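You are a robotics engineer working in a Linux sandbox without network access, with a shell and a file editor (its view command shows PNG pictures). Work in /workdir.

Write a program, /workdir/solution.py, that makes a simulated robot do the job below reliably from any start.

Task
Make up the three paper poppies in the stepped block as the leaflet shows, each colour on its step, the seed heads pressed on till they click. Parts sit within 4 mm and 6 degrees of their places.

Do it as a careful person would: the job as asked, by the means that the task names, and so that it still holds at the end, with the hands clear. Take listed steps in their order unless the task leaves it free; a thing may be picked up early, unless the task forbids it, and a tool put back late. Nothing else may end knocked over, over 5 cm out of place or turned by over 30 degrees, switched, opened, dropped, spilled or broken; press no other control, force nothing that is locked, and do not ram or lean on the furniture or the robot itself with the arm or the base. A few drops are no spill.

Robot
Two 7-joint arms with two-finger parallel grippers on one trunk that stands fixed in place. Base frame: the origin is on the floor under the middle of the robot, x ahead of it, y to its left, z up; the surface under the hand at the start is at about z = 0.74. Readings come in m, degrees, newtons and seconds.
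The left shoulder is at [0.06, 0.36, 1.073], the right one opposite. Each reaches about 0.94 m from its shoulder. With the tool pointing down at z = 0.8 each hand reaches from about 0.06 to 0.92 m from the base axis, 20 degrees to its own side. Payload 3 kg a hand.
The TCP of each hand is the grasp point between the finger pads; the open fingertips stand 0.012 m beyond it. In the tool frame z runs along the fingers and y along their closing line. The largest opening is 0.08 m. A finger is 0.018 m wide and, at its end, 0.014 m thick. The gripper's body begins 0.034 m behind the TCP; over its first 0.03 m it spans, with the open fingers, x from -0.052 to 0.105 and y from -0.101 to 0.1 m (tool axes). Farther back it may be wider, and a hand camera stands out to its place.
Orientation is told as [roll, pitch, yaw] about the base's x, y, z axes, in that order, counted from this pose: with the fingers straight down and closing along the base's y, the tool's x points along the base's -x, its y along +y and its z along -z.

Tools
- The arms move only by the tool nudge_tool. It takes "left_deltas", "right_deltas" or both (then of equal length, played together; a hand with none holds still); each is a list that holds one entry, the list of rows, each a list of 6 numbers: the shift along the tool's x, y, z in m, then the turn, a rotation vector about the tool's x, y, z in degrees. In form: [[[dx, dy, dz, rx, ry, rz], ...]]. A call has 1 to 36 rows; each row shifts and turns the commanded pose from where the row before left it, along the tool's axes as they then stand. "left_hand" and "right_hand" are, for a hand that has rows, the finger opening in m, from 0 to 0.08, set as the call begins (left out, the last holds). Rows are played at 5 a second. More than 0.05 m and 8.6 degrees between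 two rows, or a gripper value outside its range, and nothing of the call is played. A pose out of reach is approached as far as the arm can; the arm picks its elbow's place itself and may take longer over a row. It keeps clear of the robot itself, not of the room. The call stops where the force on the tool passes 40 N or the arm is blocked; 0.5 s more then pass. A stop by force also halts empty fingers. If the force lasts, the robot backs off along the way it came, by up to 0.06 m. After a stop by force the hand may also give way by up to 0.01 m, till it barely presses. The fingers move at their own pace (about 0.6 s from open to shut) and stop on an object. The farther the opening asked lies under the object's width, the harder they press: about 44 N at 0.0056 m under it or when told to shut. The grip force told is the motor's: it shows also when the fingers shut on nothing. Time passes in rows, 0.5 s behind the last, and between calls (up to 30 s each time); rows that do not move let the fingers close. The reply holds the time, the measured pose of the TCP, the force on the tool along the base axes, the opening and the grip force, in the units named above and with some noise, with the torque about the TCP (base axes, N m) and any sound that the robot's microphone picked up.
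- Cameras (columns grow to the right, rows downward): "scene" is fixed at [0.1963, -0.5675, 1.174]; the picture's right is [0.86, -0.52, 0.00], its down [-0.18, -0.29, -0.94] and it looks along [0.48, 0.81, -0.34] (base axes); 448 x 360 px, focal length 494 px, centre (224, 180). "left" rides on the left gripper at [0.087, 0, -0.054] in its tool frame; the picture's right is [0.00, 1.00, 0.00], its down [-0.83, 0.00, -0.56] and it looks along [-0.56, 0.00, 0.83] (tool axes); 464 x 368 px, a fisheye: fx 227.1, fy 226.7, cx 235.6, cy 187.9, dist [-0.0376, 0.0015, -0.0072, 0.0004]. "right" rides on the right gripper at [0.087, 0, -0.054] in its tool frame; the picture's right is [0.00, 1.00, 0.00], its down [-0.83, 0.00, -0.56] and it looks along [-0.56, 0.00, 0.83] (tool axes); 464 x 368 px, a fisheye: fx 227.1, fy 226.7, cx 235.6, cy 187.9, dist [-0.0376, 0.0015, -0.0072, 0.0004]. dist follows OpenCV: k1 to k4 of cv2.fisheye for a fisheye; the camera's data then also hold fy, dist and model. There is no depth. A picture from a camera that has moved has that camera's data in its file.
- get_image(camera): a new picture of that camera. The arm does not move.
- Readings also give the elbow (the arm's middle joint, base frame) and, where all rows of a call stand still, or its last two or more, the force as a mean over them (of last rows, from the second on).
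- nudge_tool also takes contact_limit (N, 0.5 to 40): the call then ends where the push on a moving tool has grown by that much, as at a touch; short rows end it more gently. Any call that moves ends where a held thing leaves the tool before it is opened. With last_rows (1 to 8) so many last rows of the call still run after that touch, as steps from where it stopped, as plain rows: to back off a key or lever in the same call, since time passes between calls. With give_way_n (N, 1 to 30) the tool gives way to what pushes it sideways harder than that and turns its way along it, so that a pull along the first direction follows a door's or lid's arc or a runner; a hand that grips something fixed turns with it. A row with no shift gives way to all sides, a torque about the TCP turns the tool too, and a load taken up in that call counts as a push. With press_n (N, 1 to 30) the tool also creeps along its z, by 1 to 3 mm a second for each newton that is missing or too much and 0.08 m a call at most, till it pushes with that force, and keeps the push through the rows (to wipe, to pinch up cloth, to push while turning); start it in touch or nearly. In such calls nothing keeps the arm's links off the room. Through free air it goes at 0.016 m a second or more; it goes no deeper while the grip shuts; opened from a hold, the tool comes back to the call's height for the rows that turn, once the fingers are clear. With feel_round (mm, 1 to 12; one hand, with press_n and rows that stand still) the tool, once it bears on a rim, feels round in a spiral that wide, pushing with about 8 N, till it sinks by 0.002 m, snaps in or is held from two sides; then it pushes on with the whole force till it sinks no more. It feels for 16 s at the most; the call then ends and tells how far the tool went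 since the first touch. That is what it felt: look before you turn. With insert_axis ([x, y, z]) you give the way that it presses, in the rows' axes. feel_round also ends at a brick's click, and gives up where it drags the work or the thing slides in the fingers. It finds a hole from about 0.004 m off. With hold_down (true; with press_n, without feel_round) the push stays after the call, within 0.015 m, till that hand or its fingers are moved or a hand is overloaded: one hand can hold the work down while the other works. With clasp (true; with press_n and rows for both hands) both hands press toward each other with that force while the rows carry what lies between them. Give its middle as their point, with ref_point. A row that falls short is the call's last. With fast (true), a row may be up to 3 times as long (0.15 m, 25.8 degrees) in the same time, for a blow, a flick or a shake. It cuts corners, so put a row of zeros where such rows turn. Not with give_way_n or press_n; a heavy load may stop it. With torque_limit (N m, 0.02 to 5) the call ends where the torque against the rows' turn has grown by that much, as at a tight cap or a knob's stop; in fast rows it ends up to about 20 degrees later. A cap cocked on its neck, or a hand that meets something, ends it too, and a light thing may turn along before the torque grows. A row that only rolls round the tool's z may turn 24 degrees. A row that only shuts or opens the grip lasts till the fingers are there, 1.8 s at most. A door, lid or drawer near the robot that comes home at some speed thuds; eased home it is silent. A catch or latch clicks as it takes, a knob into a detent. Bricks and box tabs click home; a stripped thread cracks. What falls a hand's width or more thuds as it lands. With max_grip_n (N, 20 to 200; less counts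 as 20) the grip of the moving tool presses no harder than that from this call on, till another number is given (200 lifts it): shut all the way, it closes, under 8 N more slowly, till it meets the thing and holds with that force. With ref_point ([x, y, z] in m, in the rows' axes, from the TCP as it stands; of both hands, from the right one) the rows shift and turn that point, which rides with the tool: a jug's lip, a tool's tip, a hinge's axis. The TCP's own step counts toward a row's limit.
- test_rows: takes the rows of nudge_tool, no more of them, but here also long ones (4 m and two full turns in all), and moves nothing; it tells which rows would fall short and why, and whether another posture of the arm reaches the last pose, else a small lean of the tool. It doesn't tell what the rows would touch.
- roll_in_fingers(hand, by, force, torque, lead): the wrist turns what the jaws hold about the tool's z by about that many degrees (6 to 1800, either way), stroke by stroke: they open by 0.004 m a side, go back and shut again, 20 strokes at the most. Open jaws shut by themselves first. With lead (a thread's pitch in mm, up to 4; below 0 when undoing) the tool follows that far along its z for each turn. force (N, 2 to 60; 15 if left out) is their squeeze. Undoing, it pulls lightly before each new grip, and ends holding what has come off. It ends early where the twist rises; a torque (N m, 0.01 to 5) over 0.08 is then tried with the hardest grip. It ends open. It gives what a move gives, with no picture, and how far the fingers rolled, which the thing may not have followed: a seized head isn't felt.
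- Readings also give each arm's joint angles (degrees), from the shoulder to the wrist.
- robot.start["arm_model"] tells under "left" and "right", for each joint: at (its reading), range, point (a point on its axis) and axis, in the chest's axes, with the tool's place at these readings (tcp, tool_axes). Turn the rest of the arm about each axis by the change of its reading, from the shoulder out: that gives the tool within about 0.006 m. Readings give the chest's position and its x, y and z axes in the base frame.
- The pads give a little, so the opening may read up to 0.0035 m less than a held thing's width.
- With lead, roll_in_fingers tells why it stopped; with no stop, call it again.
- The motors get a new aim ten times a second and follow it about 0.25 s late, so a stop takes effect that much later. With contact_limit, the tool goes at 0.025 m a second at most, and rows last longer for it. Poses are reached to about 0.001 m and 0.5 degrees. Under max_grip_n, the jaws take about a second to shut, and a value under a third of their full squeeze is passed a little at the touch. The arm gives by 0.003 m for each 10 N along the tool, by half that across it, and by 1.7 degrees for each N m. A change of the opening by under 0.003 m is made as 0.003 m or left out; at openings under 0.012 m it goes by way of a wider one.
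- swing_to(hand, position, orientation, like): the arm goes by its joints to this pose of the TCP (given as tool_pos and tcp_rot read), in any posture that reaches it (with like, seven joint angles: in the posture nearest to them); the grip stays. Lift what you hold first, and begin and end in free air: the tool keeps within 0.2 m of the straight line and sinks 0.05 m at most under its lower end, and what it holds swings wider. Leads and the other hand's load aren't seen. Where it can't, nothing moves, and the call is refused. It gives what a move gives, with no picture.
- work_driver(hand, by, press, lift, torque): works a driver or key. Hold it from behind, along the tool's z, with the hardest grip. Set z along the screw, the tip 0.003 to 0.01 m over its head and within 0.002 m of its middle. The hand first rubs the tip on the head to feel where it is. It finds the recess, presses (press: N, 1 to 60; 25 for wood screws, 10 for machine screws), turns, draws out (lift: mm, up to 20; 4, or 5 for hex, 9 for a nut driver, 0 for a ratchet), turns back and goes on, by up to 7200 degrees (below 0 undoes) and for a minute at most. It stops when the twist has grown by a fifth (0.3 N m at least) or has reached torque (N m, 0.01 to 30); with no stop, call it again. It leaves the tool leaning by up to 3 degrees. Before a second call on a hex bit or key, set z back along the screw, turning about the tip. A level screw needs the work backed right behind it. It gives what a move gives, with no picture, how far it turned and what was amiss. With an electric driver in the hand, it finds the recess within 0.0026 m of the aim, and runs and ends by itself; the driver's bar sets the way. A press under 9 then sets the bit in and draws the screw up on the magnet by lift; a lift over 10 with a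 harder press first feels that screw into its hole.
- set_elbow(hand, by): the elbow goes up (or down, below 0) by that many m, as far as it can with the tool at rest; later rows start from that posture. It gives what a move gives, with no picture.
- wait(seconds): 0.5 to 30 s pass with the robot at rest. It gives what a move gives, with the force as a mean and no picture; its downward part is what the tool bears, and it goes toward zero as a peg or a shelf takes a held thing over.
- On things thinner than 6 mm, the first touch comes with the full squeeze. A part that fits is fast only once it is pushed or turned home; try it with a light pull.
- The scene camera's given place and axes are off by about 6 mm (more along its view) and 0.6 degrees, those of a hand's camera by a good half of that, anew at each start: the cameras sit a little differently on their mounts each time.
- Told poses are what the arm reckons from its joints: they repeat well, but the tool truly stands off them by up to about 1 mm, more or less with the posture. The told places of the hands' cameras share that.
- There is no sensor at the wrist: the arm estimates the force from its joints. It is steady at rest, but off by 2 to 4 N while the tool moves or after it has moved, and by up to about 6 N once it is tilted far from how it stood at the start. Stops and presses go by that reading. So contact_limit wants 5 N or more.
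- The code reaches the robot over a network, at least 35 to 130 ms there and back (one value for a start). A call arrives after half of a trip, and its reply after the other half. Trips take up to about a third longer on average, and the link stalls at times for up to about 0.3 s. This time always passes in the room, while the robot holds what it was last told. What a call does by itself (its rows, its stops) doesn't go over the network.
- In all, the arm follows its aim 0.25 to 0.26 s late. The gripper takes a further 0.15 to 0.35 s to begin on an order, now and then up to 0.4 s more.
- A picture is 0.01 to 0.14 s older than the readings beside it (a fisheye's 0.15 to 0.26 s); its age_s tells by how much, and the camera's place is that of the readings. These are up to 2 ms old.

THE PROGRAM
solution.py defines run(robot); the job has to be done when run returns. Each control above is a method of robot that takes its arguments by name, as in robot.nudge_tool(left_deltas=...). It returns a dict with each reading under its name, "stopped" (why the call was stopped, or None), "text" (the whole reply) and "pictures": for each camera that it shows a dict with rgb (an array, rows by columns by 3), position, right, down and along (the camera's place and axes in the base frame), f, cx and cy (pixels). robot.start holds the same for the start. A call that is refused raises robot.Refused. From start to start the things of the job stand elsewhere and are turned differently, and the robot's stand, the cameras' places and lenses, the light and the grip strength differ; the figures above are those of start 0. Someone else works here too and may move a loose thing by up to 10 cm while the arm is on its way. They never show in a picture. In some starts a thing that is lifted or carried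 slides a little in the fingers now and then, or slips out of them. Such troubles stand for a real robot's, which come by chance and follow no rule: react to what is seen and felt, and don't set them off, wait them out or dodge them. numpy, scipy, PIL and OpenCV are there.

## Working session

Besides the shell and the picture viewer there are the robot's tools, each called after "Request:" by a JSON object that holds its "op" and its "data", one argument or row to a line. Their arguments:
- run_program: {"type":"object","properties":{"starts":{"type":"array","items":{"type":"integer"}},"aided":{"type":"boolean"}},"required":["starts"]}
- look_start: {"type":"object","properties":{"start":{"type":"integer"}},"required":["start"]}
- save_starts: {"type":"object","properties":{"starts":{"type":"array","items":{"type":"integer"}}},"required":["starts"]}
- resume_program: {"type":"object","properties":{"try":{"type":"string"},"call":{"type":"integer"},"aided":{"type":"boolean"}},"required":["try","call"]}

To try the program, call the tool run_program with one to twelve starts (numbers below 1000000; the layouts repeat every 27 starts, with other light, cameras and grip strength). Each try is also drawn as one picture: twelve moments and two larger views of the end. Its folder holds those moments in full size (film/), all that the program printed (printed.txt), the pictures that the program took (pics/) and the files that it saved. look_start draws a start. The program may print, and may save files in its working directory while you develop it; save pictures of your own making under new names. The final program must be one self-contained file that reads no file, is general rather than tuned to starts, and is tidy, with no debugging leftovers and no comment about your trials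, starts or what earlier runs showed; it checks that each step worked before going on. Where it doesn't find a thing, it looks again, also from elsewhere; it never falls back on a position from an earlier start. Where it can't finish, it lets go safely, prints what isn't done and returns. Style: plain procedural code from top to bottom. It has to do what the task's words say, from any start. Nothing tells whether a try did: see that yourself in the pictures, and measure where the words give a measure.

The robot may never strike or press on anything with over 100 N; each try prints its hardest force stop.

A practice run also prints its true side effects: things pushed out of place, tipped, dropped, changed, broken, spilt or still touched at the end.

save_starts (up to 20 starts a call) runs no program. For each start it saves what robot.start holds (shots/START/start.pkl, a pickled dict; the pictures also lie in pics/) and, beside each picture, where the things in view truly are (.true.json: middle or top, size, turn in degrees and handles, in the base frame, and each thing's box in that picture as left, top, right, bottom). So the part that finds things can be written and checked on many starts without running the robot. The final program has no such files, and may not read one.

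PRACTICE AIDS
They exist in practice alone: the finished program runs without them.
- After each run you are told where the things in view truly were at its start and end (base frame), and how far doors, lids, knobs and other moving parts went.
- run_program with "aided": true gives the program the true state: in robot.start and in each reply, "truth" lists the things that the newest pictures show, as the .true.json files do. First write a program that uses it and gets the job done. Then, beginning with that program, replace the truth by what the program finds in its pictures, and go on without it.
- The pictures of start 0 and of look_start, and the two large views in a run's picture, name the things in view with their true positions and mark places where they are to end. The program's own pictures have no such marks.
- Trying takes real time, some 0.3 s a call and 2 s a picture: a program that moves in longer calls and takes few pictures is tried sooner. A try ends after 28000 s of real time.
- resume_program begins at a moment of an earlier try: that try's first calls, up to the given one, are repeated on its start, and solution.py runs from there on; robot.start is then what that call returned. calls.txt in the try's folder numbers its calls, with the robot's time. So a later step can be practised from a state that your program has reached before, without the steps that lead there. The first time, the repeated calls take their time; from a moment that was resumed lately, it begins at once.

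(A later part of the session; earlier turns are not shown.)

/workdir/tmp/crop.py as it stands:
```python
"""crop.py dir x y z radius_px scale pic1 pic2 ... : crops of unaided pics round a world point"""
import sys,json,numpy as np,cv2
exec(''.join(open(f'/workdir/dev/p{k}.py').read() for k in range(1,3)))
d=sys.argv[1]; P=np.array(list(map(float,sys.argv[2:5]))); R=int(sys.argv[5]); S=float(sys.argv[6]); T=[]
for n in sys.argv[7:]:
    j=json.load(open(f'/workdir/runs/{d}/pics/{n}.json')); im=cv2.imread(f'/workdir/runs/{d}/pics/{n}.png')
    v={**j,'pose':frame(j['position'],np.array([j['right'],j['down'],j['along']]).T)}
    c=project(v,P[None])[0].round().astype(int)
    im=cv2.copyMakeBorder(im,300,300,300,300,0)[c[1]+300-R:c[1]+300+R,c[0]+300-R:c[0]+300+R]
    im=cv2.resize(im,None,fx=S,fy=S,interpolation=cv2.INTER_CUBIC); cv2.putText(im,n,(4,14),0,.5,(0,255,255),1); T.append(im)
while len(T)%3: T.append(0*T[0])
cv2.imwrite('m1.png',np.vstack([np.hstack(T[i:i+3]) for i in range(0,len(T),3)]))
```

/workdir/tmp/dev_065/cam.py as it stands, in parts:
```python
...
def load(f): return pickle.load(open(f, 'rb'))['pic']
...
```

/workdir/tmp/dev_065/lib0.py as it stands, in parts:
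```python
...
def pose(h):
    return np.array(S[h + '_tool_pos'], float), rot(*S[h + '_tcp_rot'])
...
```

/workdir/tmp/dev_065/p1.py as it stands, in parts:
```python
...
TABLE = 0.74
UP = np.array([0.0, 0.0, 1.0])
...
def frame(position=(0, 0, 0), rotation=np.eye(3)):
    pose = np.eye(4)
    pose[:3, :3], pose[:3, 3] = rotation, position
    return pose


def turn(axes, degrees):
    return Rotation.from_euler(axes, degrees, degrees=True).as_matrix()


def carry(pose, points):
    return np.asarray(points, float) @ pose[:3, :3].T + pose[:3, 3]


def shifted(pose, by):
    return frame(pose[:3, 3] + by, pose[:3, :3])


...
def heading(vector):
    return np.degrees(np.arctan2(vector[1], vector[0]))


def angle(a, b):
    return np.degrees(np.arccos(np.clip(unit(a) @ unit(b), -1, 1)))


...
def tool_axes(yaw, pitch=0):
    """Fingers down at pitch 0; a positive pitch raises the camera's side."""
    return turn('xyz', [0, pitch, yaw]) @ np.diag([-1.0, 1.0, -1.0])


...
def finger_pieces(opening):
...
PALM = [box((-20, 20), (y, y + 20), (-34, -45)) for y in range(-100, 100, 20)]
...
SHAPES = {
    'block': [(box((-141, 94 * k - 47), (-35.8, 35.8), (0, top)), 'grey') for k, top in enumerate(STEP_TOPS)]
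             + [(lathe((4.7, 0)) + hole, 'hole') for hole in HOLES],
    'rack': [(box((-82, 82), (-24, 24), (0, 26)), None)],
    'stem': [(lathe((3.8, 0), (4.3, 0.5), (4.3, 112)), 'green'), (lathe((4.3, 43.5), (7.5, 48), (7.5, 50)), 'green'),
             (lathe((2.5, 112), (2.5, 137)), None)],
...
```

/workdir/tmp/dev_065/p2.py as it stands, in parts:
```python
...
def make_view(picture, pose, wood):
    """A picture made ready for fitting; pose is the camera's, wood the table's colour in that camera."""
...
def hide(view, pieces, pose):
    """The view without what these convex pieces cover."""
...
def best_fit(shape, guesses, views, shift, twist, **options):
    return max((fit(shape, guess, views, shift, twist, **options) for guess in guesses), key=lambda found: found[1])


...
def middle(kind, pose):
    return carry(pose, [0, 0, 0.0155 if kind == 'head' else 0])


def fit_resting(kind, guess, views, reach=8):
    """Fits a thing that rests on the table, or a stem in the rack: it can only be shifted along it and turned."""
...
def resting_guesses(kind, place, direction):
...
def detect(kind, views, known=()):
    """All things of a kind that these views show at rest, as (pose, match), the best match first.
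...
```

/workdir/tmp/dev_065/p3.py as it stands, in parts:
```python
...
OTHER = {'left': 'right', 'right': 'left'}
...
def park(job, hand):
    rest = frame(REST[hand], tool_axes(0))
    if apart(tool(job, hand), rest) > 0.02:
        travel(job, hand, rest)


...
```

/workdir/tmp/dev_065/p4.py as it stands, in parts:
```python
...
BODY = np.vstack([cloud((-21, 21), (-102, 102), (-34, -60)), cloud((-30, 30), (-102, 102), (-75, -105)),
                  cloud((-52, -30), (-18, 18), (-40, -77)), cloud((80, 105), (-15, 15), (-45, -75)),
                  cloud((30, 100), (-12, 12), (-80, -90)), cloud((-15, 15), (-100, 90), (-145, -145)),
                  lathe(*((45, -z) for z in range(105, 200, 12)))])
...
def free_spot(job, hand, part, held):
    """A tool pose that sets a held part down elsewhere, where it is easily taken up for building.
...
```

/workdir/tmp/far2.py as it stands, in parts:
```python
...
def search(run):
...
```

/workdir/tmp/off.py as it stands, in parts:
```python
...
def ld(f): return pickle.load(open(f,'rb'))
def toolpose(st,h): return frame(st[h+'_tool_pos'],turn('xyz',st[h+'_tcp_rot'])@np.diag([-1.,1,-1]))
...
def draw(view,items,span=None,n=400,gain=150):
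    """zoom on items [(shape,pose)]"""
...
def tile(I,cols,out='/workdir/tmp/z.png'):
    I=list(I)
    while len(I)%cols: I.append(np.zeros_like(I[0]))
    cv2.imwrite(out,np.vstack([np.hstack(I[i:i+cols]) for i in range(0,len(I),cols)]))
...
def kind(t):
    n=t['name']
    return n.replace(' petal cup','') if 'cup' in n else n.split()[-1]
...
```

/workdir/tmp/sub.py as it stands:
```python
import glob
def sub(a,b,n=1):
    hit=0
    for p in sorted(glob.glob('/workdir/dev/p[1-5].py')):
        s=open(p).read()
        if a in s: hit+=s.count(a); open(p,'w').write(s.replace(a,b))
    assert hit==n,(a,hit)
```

```bash
cd /workdir/tmp; python3 crop.py 065_start1030 0.415 0.189 0.752 45 4.5 240_left 242_left 244_left 247_left 250_left 253_left 255_left 259_left 262_left; ls ../runs/065_start1030/pics | grep png | sed -n 60,90p | tr '\n' ' '; echo
```

```text
266_left.png 277_left.png 279_left.png 281_left.png 284_left.png 287_left.png 291_left.png 293_left.png 297_right.png 300_right.png 303_right.png 306_right.png 310_left.png 313_left.png 316_left.png 318_left.png 321_left.png 323_left.png 325_left.png 329_right.png 331_right.png 333_right.png 335_right.png 340_left.png 343_left.png 345_left.png 347_left.png 349_left.png 351_left.png 353_left.png 358_right.png 
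  File "/workdir/tmp/crop.py", line 6, in <module>
    j=json.load(open(f'/workdir/runs/{d}/pics/{n}.json')); im=cv2.imread(f'/workdir/runs/{d}/pics/{n}.png')
                ~~~~^^^^^^^^^^^^^^^^^^^^^^^^^^^^^^^^^^^^
FileNotFoundError: [Errno 2] No such file or directory: '/workdir/runs/065_start1030/pics/240_left.json'
```

View /workdir/tmp/m1.png

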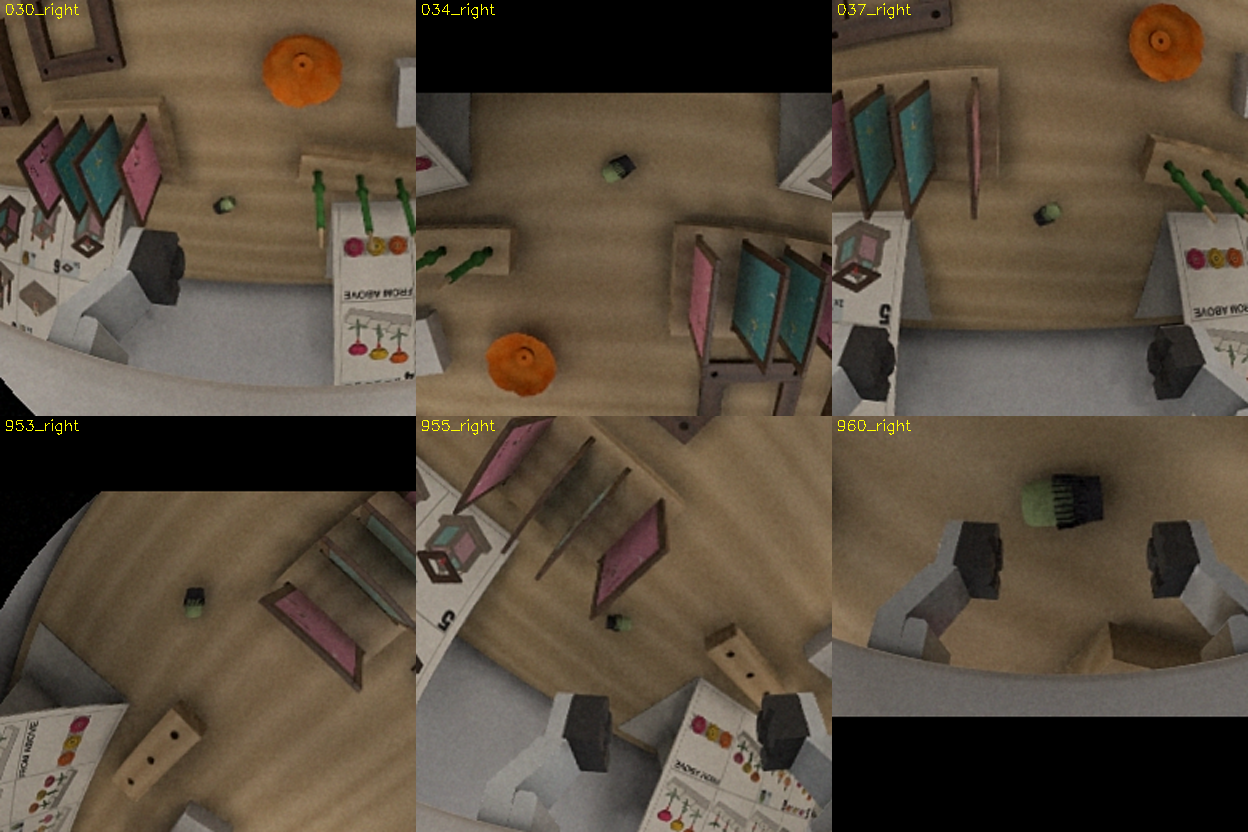

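```bash
cd /workdir/tmp; ls ../runs/065_start1030/pics | grep png | sed -n 45,75p | tr '\n' ' '; python3 crop.py 065_start1030 0.415 0.189 0.752 45 4.5 277_left 279_left 281_left 291_left 293_left 297_right 300_right 310_left 323_left && echo ok
```

```text
205_left.png 208_left.png 217_left.png 219_left.png 225_left.png 228_left.png 230_left.png 235_left.png 238_left.png 245_left.png 247_left.png 253_left.png 256_left.png 258_left.png 263_left.png 266_left.png 277_left.png 279_left.png 281_left.png 284_left.png 287_left.png 291_left.png 293_left.png 297_right.png 300_right.png 303_right.png 306_right.png 310_left.png 313_left.png 316_left.png 318_left.png ok
```

View /workdir/tmp/m1.png

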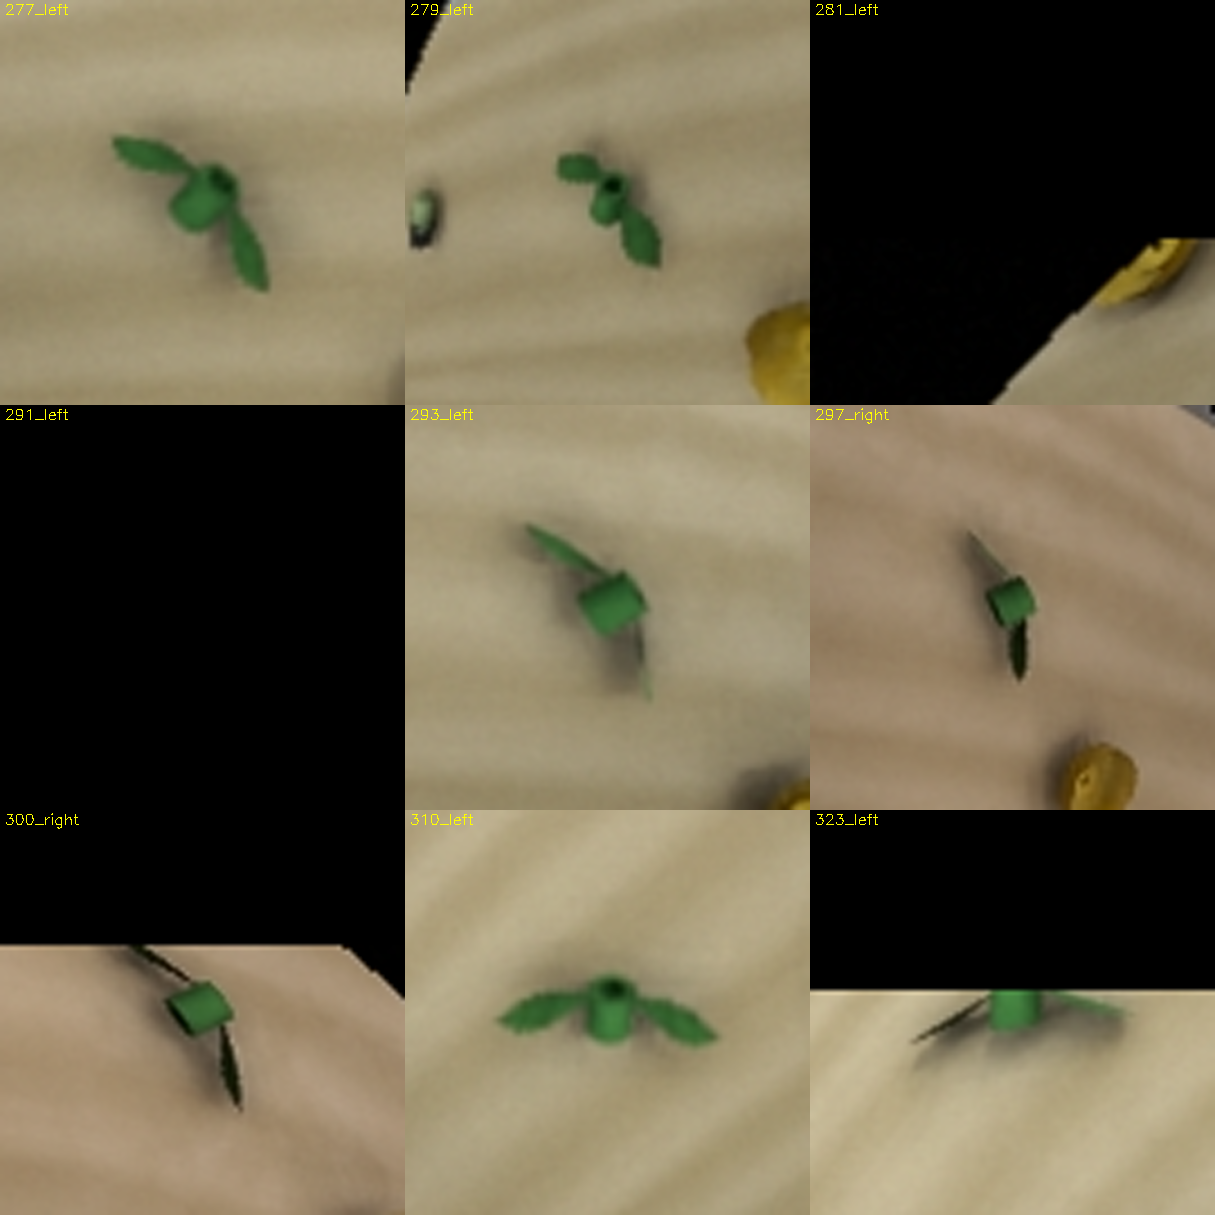

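```bash
cd /workdir/tmp; cat slips.py; ls ../runs | sed 's/_start.*//' | uniq -c | tr '\n' ' '; echo; cat off.py | head -60; df -h /workdir | tail -1
```

```text
from off import *
import re
for dd in sorted(glob.glob('/workdir/runs/0[2-9]*_start*')):
    if not os.path.exists(dd+'/log.txt'): continue
    L=open(dd+'/log.txt').read().splitlines(); pic=0; last=''
    for i,l in enumerate(L):
        m=re.match(r'  pic (\d+)',l)
        if m: pic=int(m[1])
        if l.startswith(('TAKE','PUT','OVER','DOWN')): last=l[:18]
        if l.startswith('TROUBLE') and ('left the tool' in l or 'not in the hand' in l):
            pos=[x for x in L[:i] if x.startswith('    t=')][-1]; pos=re.search(r'\[(.*?)\]',pos)[1]
            try:
                a=ld(f'{dd}/p{pic:03d}.pkl'); seen={}
                old=[p['pose'][:2,3] for p in a['job']['loose'] if p['kind']=='head']
                B=a['job']['block'];new=None
                for n in range(pic+1,pic+12):
                    for t in ld(f'{dd}/p{n:03d}.pkl')['truth']:
                        if kind(t)=='head' and t['centre'][2]<.86 and all(np.linalg.norm(o-t['centre'][:2])>.025 for o in old): new=t
                rel=carry(np.linalg.inv(B),new['centre'])*1000
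                print(dd[-12:],last,'| tcp',' '.join(pos.split()),'| at',np.array(new['centre'])*1000,'rel',rel.round(),new['tilt'])
            except Exception as e: print(dd[-12:],last,pos,'?',type(e).__name__)
      1 002       1 004       1 005       1 006       1 007       1 008       1 009       1 010       1 011       1 012       4 013       2 014       1 015       1 016       1 017       6 018       1 019      12 020       1 021       1 022       1 023       6 024       1 025       1 026      12 027       2 028      12 029       1 030       1 031       1 032       1 033       1 034       1 035       1 036       1 037       1 038       1 039       1 040      12 041       6 042       6 043      12 044      12 045       1 046       1 047       1 048       3 049      12 050       1 051      12 052       1 053       1 054       1 055      12 056      10 057       6 058      12 059      12 060       3 061       4 062       1 063      12 064      12 065 
import sys,os,pickle; sys.path[:0]=['/workdir/dev','/workdir/tmp']
import glob
for f in sorted(glob.glob('/workdir/dev/p[1-9].py')): exec(compile(open(f).read(),f,'exec'))
np.set_printoptions(precision=2,suppress=True,linewidth=200)
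def ld(f): return pickle.load(open(f,'rb'))
def toolpose(st,h): return frame(st[h+'_tool_pos'],turn('xyz',st[h+'_tcp_rot'])@np.diag([-1.,1,-1]))
def woodof(pic): return np.median(pic['rgb'][20:200,90:380].reshape(-1,3).astype(np.float32),0)
def draw(view,items,span=None,n=400,gain=150):
    """zoom on items [(shape,pose)]"""
    allp=np.vstack([carry(p,q) for s,p in items[:1] for q,_ in s]);uv=project(view,allp)
    c=(uv.min(0)+uv.max(0))/2;span=span or max(uv.max(0)-uv.min(0))*1.15+10;sc=n/span
    u,v=np.meshgrid(np.arange(n),np.arange(n))
    m=np.stack([c[0]-(u-n/2)/sc,c[1]-(v-n/2)/sc],-1).astype(np.float32)
    im=cv2.remap(view['rgb'],m[...,0],m[...,1],cv2.INTER_CUBIC)
    im=np.ascontiguousarray(np.clip(im*[1.17,1,.75]*gain,0,255).astype(np.uint8)[:,:,::-1])
    for s,p in items:
        P,N,px,off=edges(s,p,view,2.5)
        for q,o in zip(project(view,P),off):
            x=((c-q)*sc+n/2).round().astype(int)
            cv2.circle(im,tuple(int(a) for a in x),1,(255,255,0) if abs(o)<1.5 else (0,0,255),-1)
    return im
def tile(I,cols,out='/workdir/tmp/z.png'):
    I=list(I)
    while len(I)%cols: I.append(np.zeros_like(I[0]))
    cv2.imwrite(out,np.vstack([np.hstack(I[i:i+cols]) for i in range(0,len(I),cols)]))
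def txt(im,t): cv2.putText(im,str(t),(2,16),0,.5,(0,255,255),1);return im
def dpose(a,b):
    d=np.linalg.inv(a)@b;return np.r_[d[:3,3]*1000,Rotation.from_matrix(d[:3,:3]).as_rotvec(degrees=True)]
def kind(t):
    n=t['name']
    return n.replace(' petal cup','') if 'cup' in n else n.split()[-1]
def truepose(t):
    k=kind(t);c=np.array(t['centre']);z0=t['foot_top_z'][0]
    if k=='head' and t['tilt']>45:
        R=turn('z',t['yaw'])@turn('y',90);return frame(c-R[:,2]*.0155,R)
    return frame([c[0],c[1],z0],turn('z',t['yaw']))
def descend(cost,x,step=.5,rounds=3):
    x=np.array(x,float);c=cost(x)
    for r in range(rounds):
        for i in range(len(x)):
            for sg in(1,-1):
                ok=False
                while True:
                    y=x.copy();y[i]+=sg*step;d=cost(y)
                    if d<c: x,c,ok=y,d,True
                    else: break
                if ok: break
        step*=.6
    return x,c
def ecost(o,cap=2.5): return np.minimum(np.nan_to_num(o,nan=cap)**2,cap*cap)
def surveyviews(run,pat='s*.pkl'):
    D=[ld(f) for f in sorted(glob.glob(f'/workdir/runs/{run}/{pat}'))];V=[];TR={}
    for h,ds in(('left',D[:6]),('right',D[6:])):
        wood=woodof(ds[0]['pic']);M,q=camera_mount([d['pic'] for d in ds],wood)
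        for d in ds:
            T=toolpose(d['state'],h);V.append(hide(make_view(d['pic'],T@M,wood),finger_pieces(.08)+PALM,T))
            for t in d['truth']: TR[t['name'],tuple(t['centre'])]=t
    return V,list(TR.values())
def report(k,found,TR):
    o=[]
/dev/vda        252G   21G   62G  25% /
```

```bash
cd /workdir/tmp; cat > slips2.py <<'EOF'
from off import *
import re
from collections import Counter
C=Counter(); N=0
for dd in sorted(glob.glob('/workdir/runs/0[2-9]*_start*')):
    if not os.path.exists(dd+'/log.txt'): continue
    r=int(dd.split('/')[-1][:3])
    if r not in (27,29,41,42,43,44,49,50,52,56,58,59,61,62,64): continue
    N+=1
    L=open(dd+'/log.txt').read().splitlines(); pic=0; last=''; k=''
    for i,l in enumerate(L):
        m=re.match(r'  pic (\d+)',l)
        if m: pic=int(m[1])
        if l.startswith('TAKE'): k=l[5:].split(' at')[0]
        if l.startswith(('TAKE','PUT','OVER','DOWN')): last=l[:4]
        if l.startswith('TROUBLE') and ('left the tool' in l or 'not in the hand' in l):
            pos=[x for x in L[:i] if x.startswith('    t=')][-1]; pos=re.search(r'\[(.*?)\]',pos)[1]
            T={}
            for n in range(pic+1,pic+12):
                if os.path.exists(f'{dd}/p{n:03d}.pkl'):
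                    for t in ld(f'{dd}/p{n:03d}.pkl')['truth'] or []:
                        if kind(t)==k and t['centre'][2]<.8: T[tuple(np.round(t['centre'],2))]=(tuple(int(c*1000) for c in t['centre']),t['tilt'])
            C[k.split()[0]]+=1
            print(dd[-12:],last,k,'| tcp',' '.join(pos.split()),'|',list(T.values()))
print(N,C)
EOF
python3 slips2.py; grep -l "left the tool\|not in the hand" ../runs/045*/printed.txt ../runs/060*/printed.txt ../runs/065*/printed.txt | while read f; do echo $f; grep "left the tool\|not in the hand" $f | cut -c1-60; done
```

```text
/029_start65 OVER head | tcp 450.6 81.6 1072.1 | [((601, -83, 749), 90), ((436, -9, 749), 90)]
/029_start65 OVER head | tcp 446.4 -2.2 1030.2 | [((601, -83, 749), 90), ((468, -33, 749), 90)]
/029_start76 DOWN head | tcp 569.8 -180.7 1030.4 | [((465, -89, 749), 90), ((573, -79, 749), 90), ((510, -133, 749), 90)]
/029_start76 PUT  head | tcp 573.1 199.6 1044.3 | [((543, 246, 749), 90), ((573, -79, 749), 90)]
/041_start86 PUT  head | tcp 507.9 149.9 1060.7 | [((494, 29, 749), 90)]
/043_start17 TAKE collar | tcp 471.4 452.9 799.5 | [((470, 445, 751), 0), ((711, 55, 751), 0)]
/044_start97 OVER head | tcp 454.2 -3.1 1030. | [((465, -142, 749), 90), ((493, -130, 749), 90)]
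/044_start99 PUT  head | tcp 547.8 114.1 1050.1 | [((534, 140, 749), 90), ((418, -236, 749), 90), ((568, 13, 749), 90)]
/044_start99 PUT  head | tcp 521.3 169.8 1055.1 | [((502, 177, 749), 90)]
050_start103 OVER head | tcp 448.6 82. 1070.8 | [((461, 140, 749), 90), ((573, -79, 749), 90), ((416, -213, 749), 90)]
050_start121 PUT  collar | tcp 534.2 163.1 928. | [((543, 178, 751), 0)]
050_start121 PUT  head | tcp 574.5 209.2 1043.7 | [((707, 72, 749), 90), ((567, 165, 749), 90)]
050_start122 TAKE head | tcp 852.8 -17.6 795.8 | [((556, 149, 749), 90), ((844, -22, 756), 170), ((374, -64, 749), 90)]
050_start129 PUT  head | tcp 530.1 136.1 1052.7 | [((415, -91, 749), 90), ((392, 28, 749), 90), ((506, 185, 749), 90)]
056_start151 OVER head | tcp 501.8 -67.3 1029.7 | [((549, -104, 749), 90), ((550, 60, 749), 90)]
058_start166 OVER head | tcp 551. -0.7 1030.2 | [((546, 16, 755), 0)]
058_start168 OVER head | tcp 450.6 -0.3 999.5 | [((448, 48, 756), 180)]
058_start170 OVER head | tcp 449. 68.3 1056.3 | [((667, 276, 749), 90), ((458, 7, 749), 90), ((670, 181, 749), 90)]
059_start171 DOWN collar | tcp 656.7 -92.7 952.8 | [((417, 76, 751), 0), ((655, -92, 751), 0), ((455, -97, 751), 0)]
059_start171 DOWN head | tcp 415.7 -282.4 1029.9 | [((480, -276, 749), 90), ((448, 188, 749), 90), ((369, -190, 749), 90)]
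062_start186 DOWN collar | tcp 368. 149.1 798.2 | [((397, 281, 751), 0), ((368, 149, 751), 0), ((561, 604, 751), 0)]
064_start193 DOWN head | tcp 511.9 28.5 785.6 | [((513, 39, 749), 90), ((392, 243, 749), 90), ((417, -117, 749), 90)]
124 Counter({'head': 18, 'collar': 4})
../runs/045_start1002/printed.txt
head: the right hand did not get there: stopped in row 5 (ri
../runs/045_start1003/printed.txt
collar: the left hand did not get there: stopped in row 10 (
../runs/045_start1004/printed.txt
head: the right hand did not get there: stopped in row 5 (ri
../runs/045_start1005/printed.txt
head: the right hand did not get there: stopped in row 2 (ri
../runs/060_start1015/printed.txt
stem: the left hand did not get there: stopped in row 19 (le
../runs/060_start1016/printed.txt
collar: the left hand did not get there: stopped in row 4 (l
../runs/060_start1020/printed.txt
head: the left hand did not get there: stopped in row 8 (lef
../runs/060_start1021/printed.txt
collar: the right hand did not get there: stopped in row 10 
../runs/065_start1029/printed.txt
head: the left hand did not get there: stopped in row 4 (lef
../runs/065_start1030/printed.txt
collar: the left hand did not get there: stopped in row 10 (
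../runs/065_start1033/printed.txt
collar: the left hand did not get there: stopped in row 5 (l
collar: the left hand did not get there: stopped in row 5 (l
../runs/065_start1034/printed.txt
stem: the left hand did not get there: stopped in row 9 (lef
```

```bash
cd /workdir/tmp; cat > lie.py <<'EOF'
from off import *
import json
def jview(d,n):
    j=json.load(open(f'/workdir/runs/{d}/pics/{n}.json')); rgb=cv2.imread(f'/workdir/runs/{d}/pics/{n}.png')[:,:,::-1]
    pic={**j,'rgb':rgb}
    return make_view(pic,frame(j['position'],np.array([j['right'],j['down'],j['along']]).T),np.median(rgb[20:200,90:380],(0,1)))
if __name__=='__main__':
    V=[jview('065_start1030',n) for n in('277_left','279_left','293_left','310_left')]
    for vs in (V,[V[0],V[2]]):
      for tilt in (70,80,90,100):
        G=[frame([.415,.189,TABLE+.0108],turn('xz',[tilt,40+b]))@frame([0,0,-.011]) for b in(0,180)]
        p,m=best_fit(SHAPES['collar'],G,vs,np.array([5,5,2]),np.array([10,2,10]),about=frame([.415,.189,.751],turn('z',40)))
        print(tilt,round(m,2),carry(p,[0,0,.011])*1000,round(angle(p[:3,2],UP),1),round(heading(p[:3,0])),round(heading(p[:3,2])))
    G=[frame([.415,.189,TABLE+.0108],turn('xz',[80,40+b]))@frame([0,0,-.011]) for b in(0,180)]
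    I=[]
    for v in V:
        p,m=max((fit_resting('collar',g,[v]) for g in G),key=lambda t:t[1]); 
        u,mu=max((fit_resting('collar',g,[v]) for g in resting_guesses('collar',(.415,.189),40)),key=lambda t:t[1])
        print(round(m,2),round(mu,2)); I.append(draw(v,[(SHAPES['collar'],p)],n=300))
    tile(I,4)
EOF
python3 lie.py; ls ../dev; cat ../dev/e30.py | head -70
```

```text
70 0.7 [412.76 188.26 751.43] 102.4 39 -51
80 0.7 [412.76 188.25 751.44] 102.9 39 -51
90 0.7 [412.73 188.21 751.48] 103.5 39 -51
100 0.7 [412.74 188.21 751.49] 104.0 39 -51
70 0.61 [412.54 188.01 752.39] 102.5 39 -51
80 0.62 [412.48 187.94 752.32] 103.0 39 -51
90 0.61 [412.48 187.95 752.37] 103.4 39 -51
100 0.61 [412.49 187.94 752.34] 103.8 39 -51
0.49 0.4
0.64 0.63
0.52 0.23
0.56 0.51
cam.py
dbg.py
e1.py
e10.py
e11.py
e12.py
e13.py
e14.py
e17.py
e18.py
e19.py
e2.py
e20.py
e21.py
e22.py
e23.py
e24.py
e25.py
e26.py
e27.py
e28.py
e29.py
e3.py
e30.py
e31.py
e4.py
e5.py
e6.py
e7.py
e8.py
e9.py
lib0.py
p1.py
p2.py
p3.py
p4.py
p5.py


# experiment: the new far grasps, then a build in which the large cups are left 5-10 degrees off
_rng = np.random.default_rng(1)
_room, _straight, _off = make_room, set_straight, off_turn
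_state = {'done': False}
def make_room(job, kind):
    if not _state['done']:
        _state['done'] = True
        for k in range(12):
            want = ('collar', 'small', 'collar', 'large')[k % 4]; tag = ''
            try:
                if not job['surveyed']: survey(job)
                if job['held']: set_down(job)
                parts = [p for p in job['loose'] if p['kind'].startswith(want)]
                G = []
                for part in [parts[i] for i in _rng.permutation(len(parts))]:
                    G = [g for g in rated_grasps(job, part, surroundings(things_there(job, part)), False) if g[0] > -1 and
                         (angle(g[2][:3, 2], -UP) > 32 if want != 'collar' else g[2][2, 3] > TABLE + .026 and angle(g[2][:3, 2], -UP) > 5)]
                    if G: break
                if not G: continue
                g = G[_rng.integers(len(G))]
                tag = f"{want} pitch {angle(g[2][:3, 2], -UP):.0f} off {apart(g[2], part['pose']) * 1000:.0f} leaf {angle(g[2][:3, 1], part['pose'][:3, 1]):.0f}"
                take_up(job, part, [g], False)
                w = opening_of(job, g[1])
                set_down(job)
                log('EXP ok', tag, w)
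            except Trouble as t:
                print('FAIL', tag, t); recover(job)
        if not job['surveyed']: survey(job)
    _room(job, kind)
def off_turn(job, kind, step, pose):
    miss = _off(job, kind, step, pose)
    if job['held'] and kind.startswith('large'):
        miss += _rng.choice([-1, 1]) * _rng.uniform(5, 11)
    return miss
def set_straight(job, kind, step, *a):
    if not kind.startswith('large'): _straight(job, kind, step, *a)
```

View /workdir/tmp/z.png

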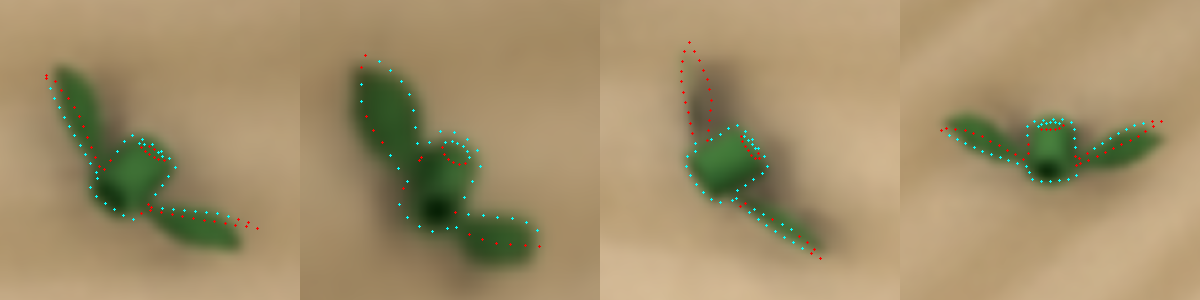

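```bash
cd /workdir/tmp; python3 - <<'EOF'
from sub import sub
sub("""    return carry(pose, [0, 0, 0.0155 if kind == 'head' else 0])
""", """    return carry(pose, UP * {'head': 0.0155, 'collar': 0.011}.get(kind, 0))
""")
sub("""    yaws = {'block': (0, 180), 'collar': (0,)}.get(kind, (0, 24, 48))
    return [frame([*place, TABLE], turn('z', direction + yaw)) for yaw in yaws]
""", """    if kind == 'collar':
        lying = [frame([*place, TABLE + 0.0112], turn('xz', [103, direction + yaw])) for yaw in range(0, 360, 45)]
        return [frame([*place, TABLE], turn('z', direction))] + [pose @ frame([0, 0, -0.011]) for pose in lying]
    yaws = (0, 180) if kind == 'block' else (0, 24, 48)
    return [frame([*place, TABLE], turn('z', direction + yaw)) for yaw in yaws]
""")
sub("""def grasps(part, for_building):
""", """def on_side(part):
    return part['kind'] == 'collar' and part['pose'][2, 2] < 0.5


def grasps(part, for_building):
""")
sub("""    if kind == 'collar' and not for_building:
        for yaw, pitch in product((30""", """    if on_side(part):
        for back, pitch in ((180, -22), (180, -17), (0, 22)):
            grasp = frame(carry(pose, UP * 0.027) + UP * 0.0086, tool_axes(heading(pose[:3, 2]) + back, pitch))
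            yield grasp, np.inf if for_building else 2 * (pitch > 0)
        return
    if kind == 'collar' and not for_building:
        for yaw, pitch in product((30""")
sub("""    \"\"\"Puts the held part on a free spot; a head that stood on end is tipped, so that it comes to lie.\"\"\"
""", """    \"\"\"Puts the held part on a free spot.

    A head that stood on end is tipped, so that it comes to lie, and a collar that lay, so that it comes to stand.
    \"\"\"
""")
sub("""    park(job, OTHER[held['hand']])
    spot = free_spot(""", """    if on_side(part):
        tipped_up = held['rested'] @ frame(rotation=turn('x', -82))
        lowest = carry(tipped_up @ np.linalg.inv(held['pose']), BODY)[:, 2].min()
        part['pose'] = shifted(tipped_up, UP * (TABLE + 0.008 - lowest))
    park(job, OTHER[held['hand']])
    spot = free_spot(""")
EOF
cat > lie2.py <<'EOF'
from lie import *
import time
d='065_start1030'
names=sorted(os.path.basename(f)[:-4] for f in glob.glob(f'/workdir/runs/{d}/pics/*.png'))
i=names.index('277_left')
for k in range(3):
    V=[jview(d,n) for n in names[i:i+11*(k+1)]]
    t=time.time();F=detect('collar',V)
    print(k,round(time.time()-t,1),[(tuple((middle('collar',p)*1000).round().astype(int).tolist()),round(angle(p[:3,2],UP)),round(heading(p[:3,0])),round(float(m),2)) for p,m in F])
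EOF
python3 lie2.py
cat > lie3.py <<'EOF'
"""upright vs lying match in recorded close looks and surveys"""
from off import *
R=[];S=[]
for dd in sorted(glob.glob('/workdir/runs/064_start*')):
    D=[ld(f) for f in sorted(glob.glob(dd+'/p*.pkl'))]
    last=D[-1]['job']
    def vw(d):
        h=d['hand'];T=toolpose(d['state'],h)
        return hide(make_view(d['pic'],T@last['mount'][h],last['wood'][h]),finger_pieces(d['state'][h+'_opening'])+PALM,T)
    V=[vw(d) for d in D[:11]]
    F=detect('collar',V)
    print(dd[-3:],[(round(angle(p[:3,2],UP)),round(float(m),2)) for p,m in F],end=' | ')
    for d in D[11:]:
        if not {'take_up','set_down'}&set(d['why']) or 'grip' in d['why']: continue
        T=toolpose(d['state'],d['hand'])
        for t in d['truth']:
            if kind(t)=='collar' and t['centre'][2]<.76 and np.linalg.norm(T[:2,3]-t['centre'][:2])<.015:
                v=[vw(d)];ms=[fit_resting('collar',g,v,12)[1] for g in resting_guesses('collar',t['centre'][:2],t['yaw'])]
                print(f'{ms[0]:.2f}/{max(ms[1:]):.2f}',end=' ')
    print()
EOF
python3 lie3.py
```

```text
0 0.4 [((413, 188, 751), 103, 39, 0.49)]
1 0.4 [((413, 188, 751), 103, 39, 0.53)]
2 0.5 [((413, 188, 751), 103, 39, 0.51)]
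188 [(0, 0.8), (0, 0.76), (0, 0.75)] | 0.94/0.24 0.95/0.25 0.94/0.24 0.95/0.27 0.97/0.27 
189 [(0, 0.77), (0, 0.71), (0, 0.66)] | 0.91/0.24 0.92/0.23 0.94/0.21 
190 [(0, 0.8), (0, 0.78), (0, 0.75)] | 0.91/0.20 0.95/0.20 0.93/0.23 0.91/0.23 0.94/0.24 
191 [(0, 0.75), (0, 0.73), (0, 0.72)] | 0.93/0.25 0.93/0.21 0.94/0.26 
192 [(0, 0.76), (0, 0.71), (0, 0.64)] | 0.95/0.21 0.91/0.21 0.93/0.24 0.92/0.24 0.94/0.23 
193 [(0, 0.74), (0, 0.72), (0, 0.72)] | 0.93/0.24 0.95/0.26 0.94/0.25 
194 [(0, 0.76), (0, 0.74), (0, 0.69)] | 0.90/0.45 0.92/0.43 0.91/0.25 0.91/0.25 0.88/0.22 
195 [(0, 0.77), (0, 0.7), (0, 0.7)] | 0.91/0.22 0.92/0.23 0.91/0.22 
196 [(0, 0.8), (0, 0.74), (0, 0.73)] | 0.89/0.21 0.89/0.22 0.89/0.24 0.91/0.25 0.90/0.23 
197 [(0, 0.79), (0, 0.76), (0, 0.73)] | 0.92/0.25 0.94/0.25 0.93/0.23 0.91/0.24 0.93/0.25 
198 [(0, 0.72), (0, 0.71), (0, 0.54)] | 0.93/0.24 0.92/0.25 0.91/0.52 0.88/0.49 0.93/0.24 0.95/0.24 0.91/0.22 
199 [(0, 0.81), (0, 0.75), (0, 0.65)] | 0.93/0.26 0.94/0.23 0.90/0.23 
```

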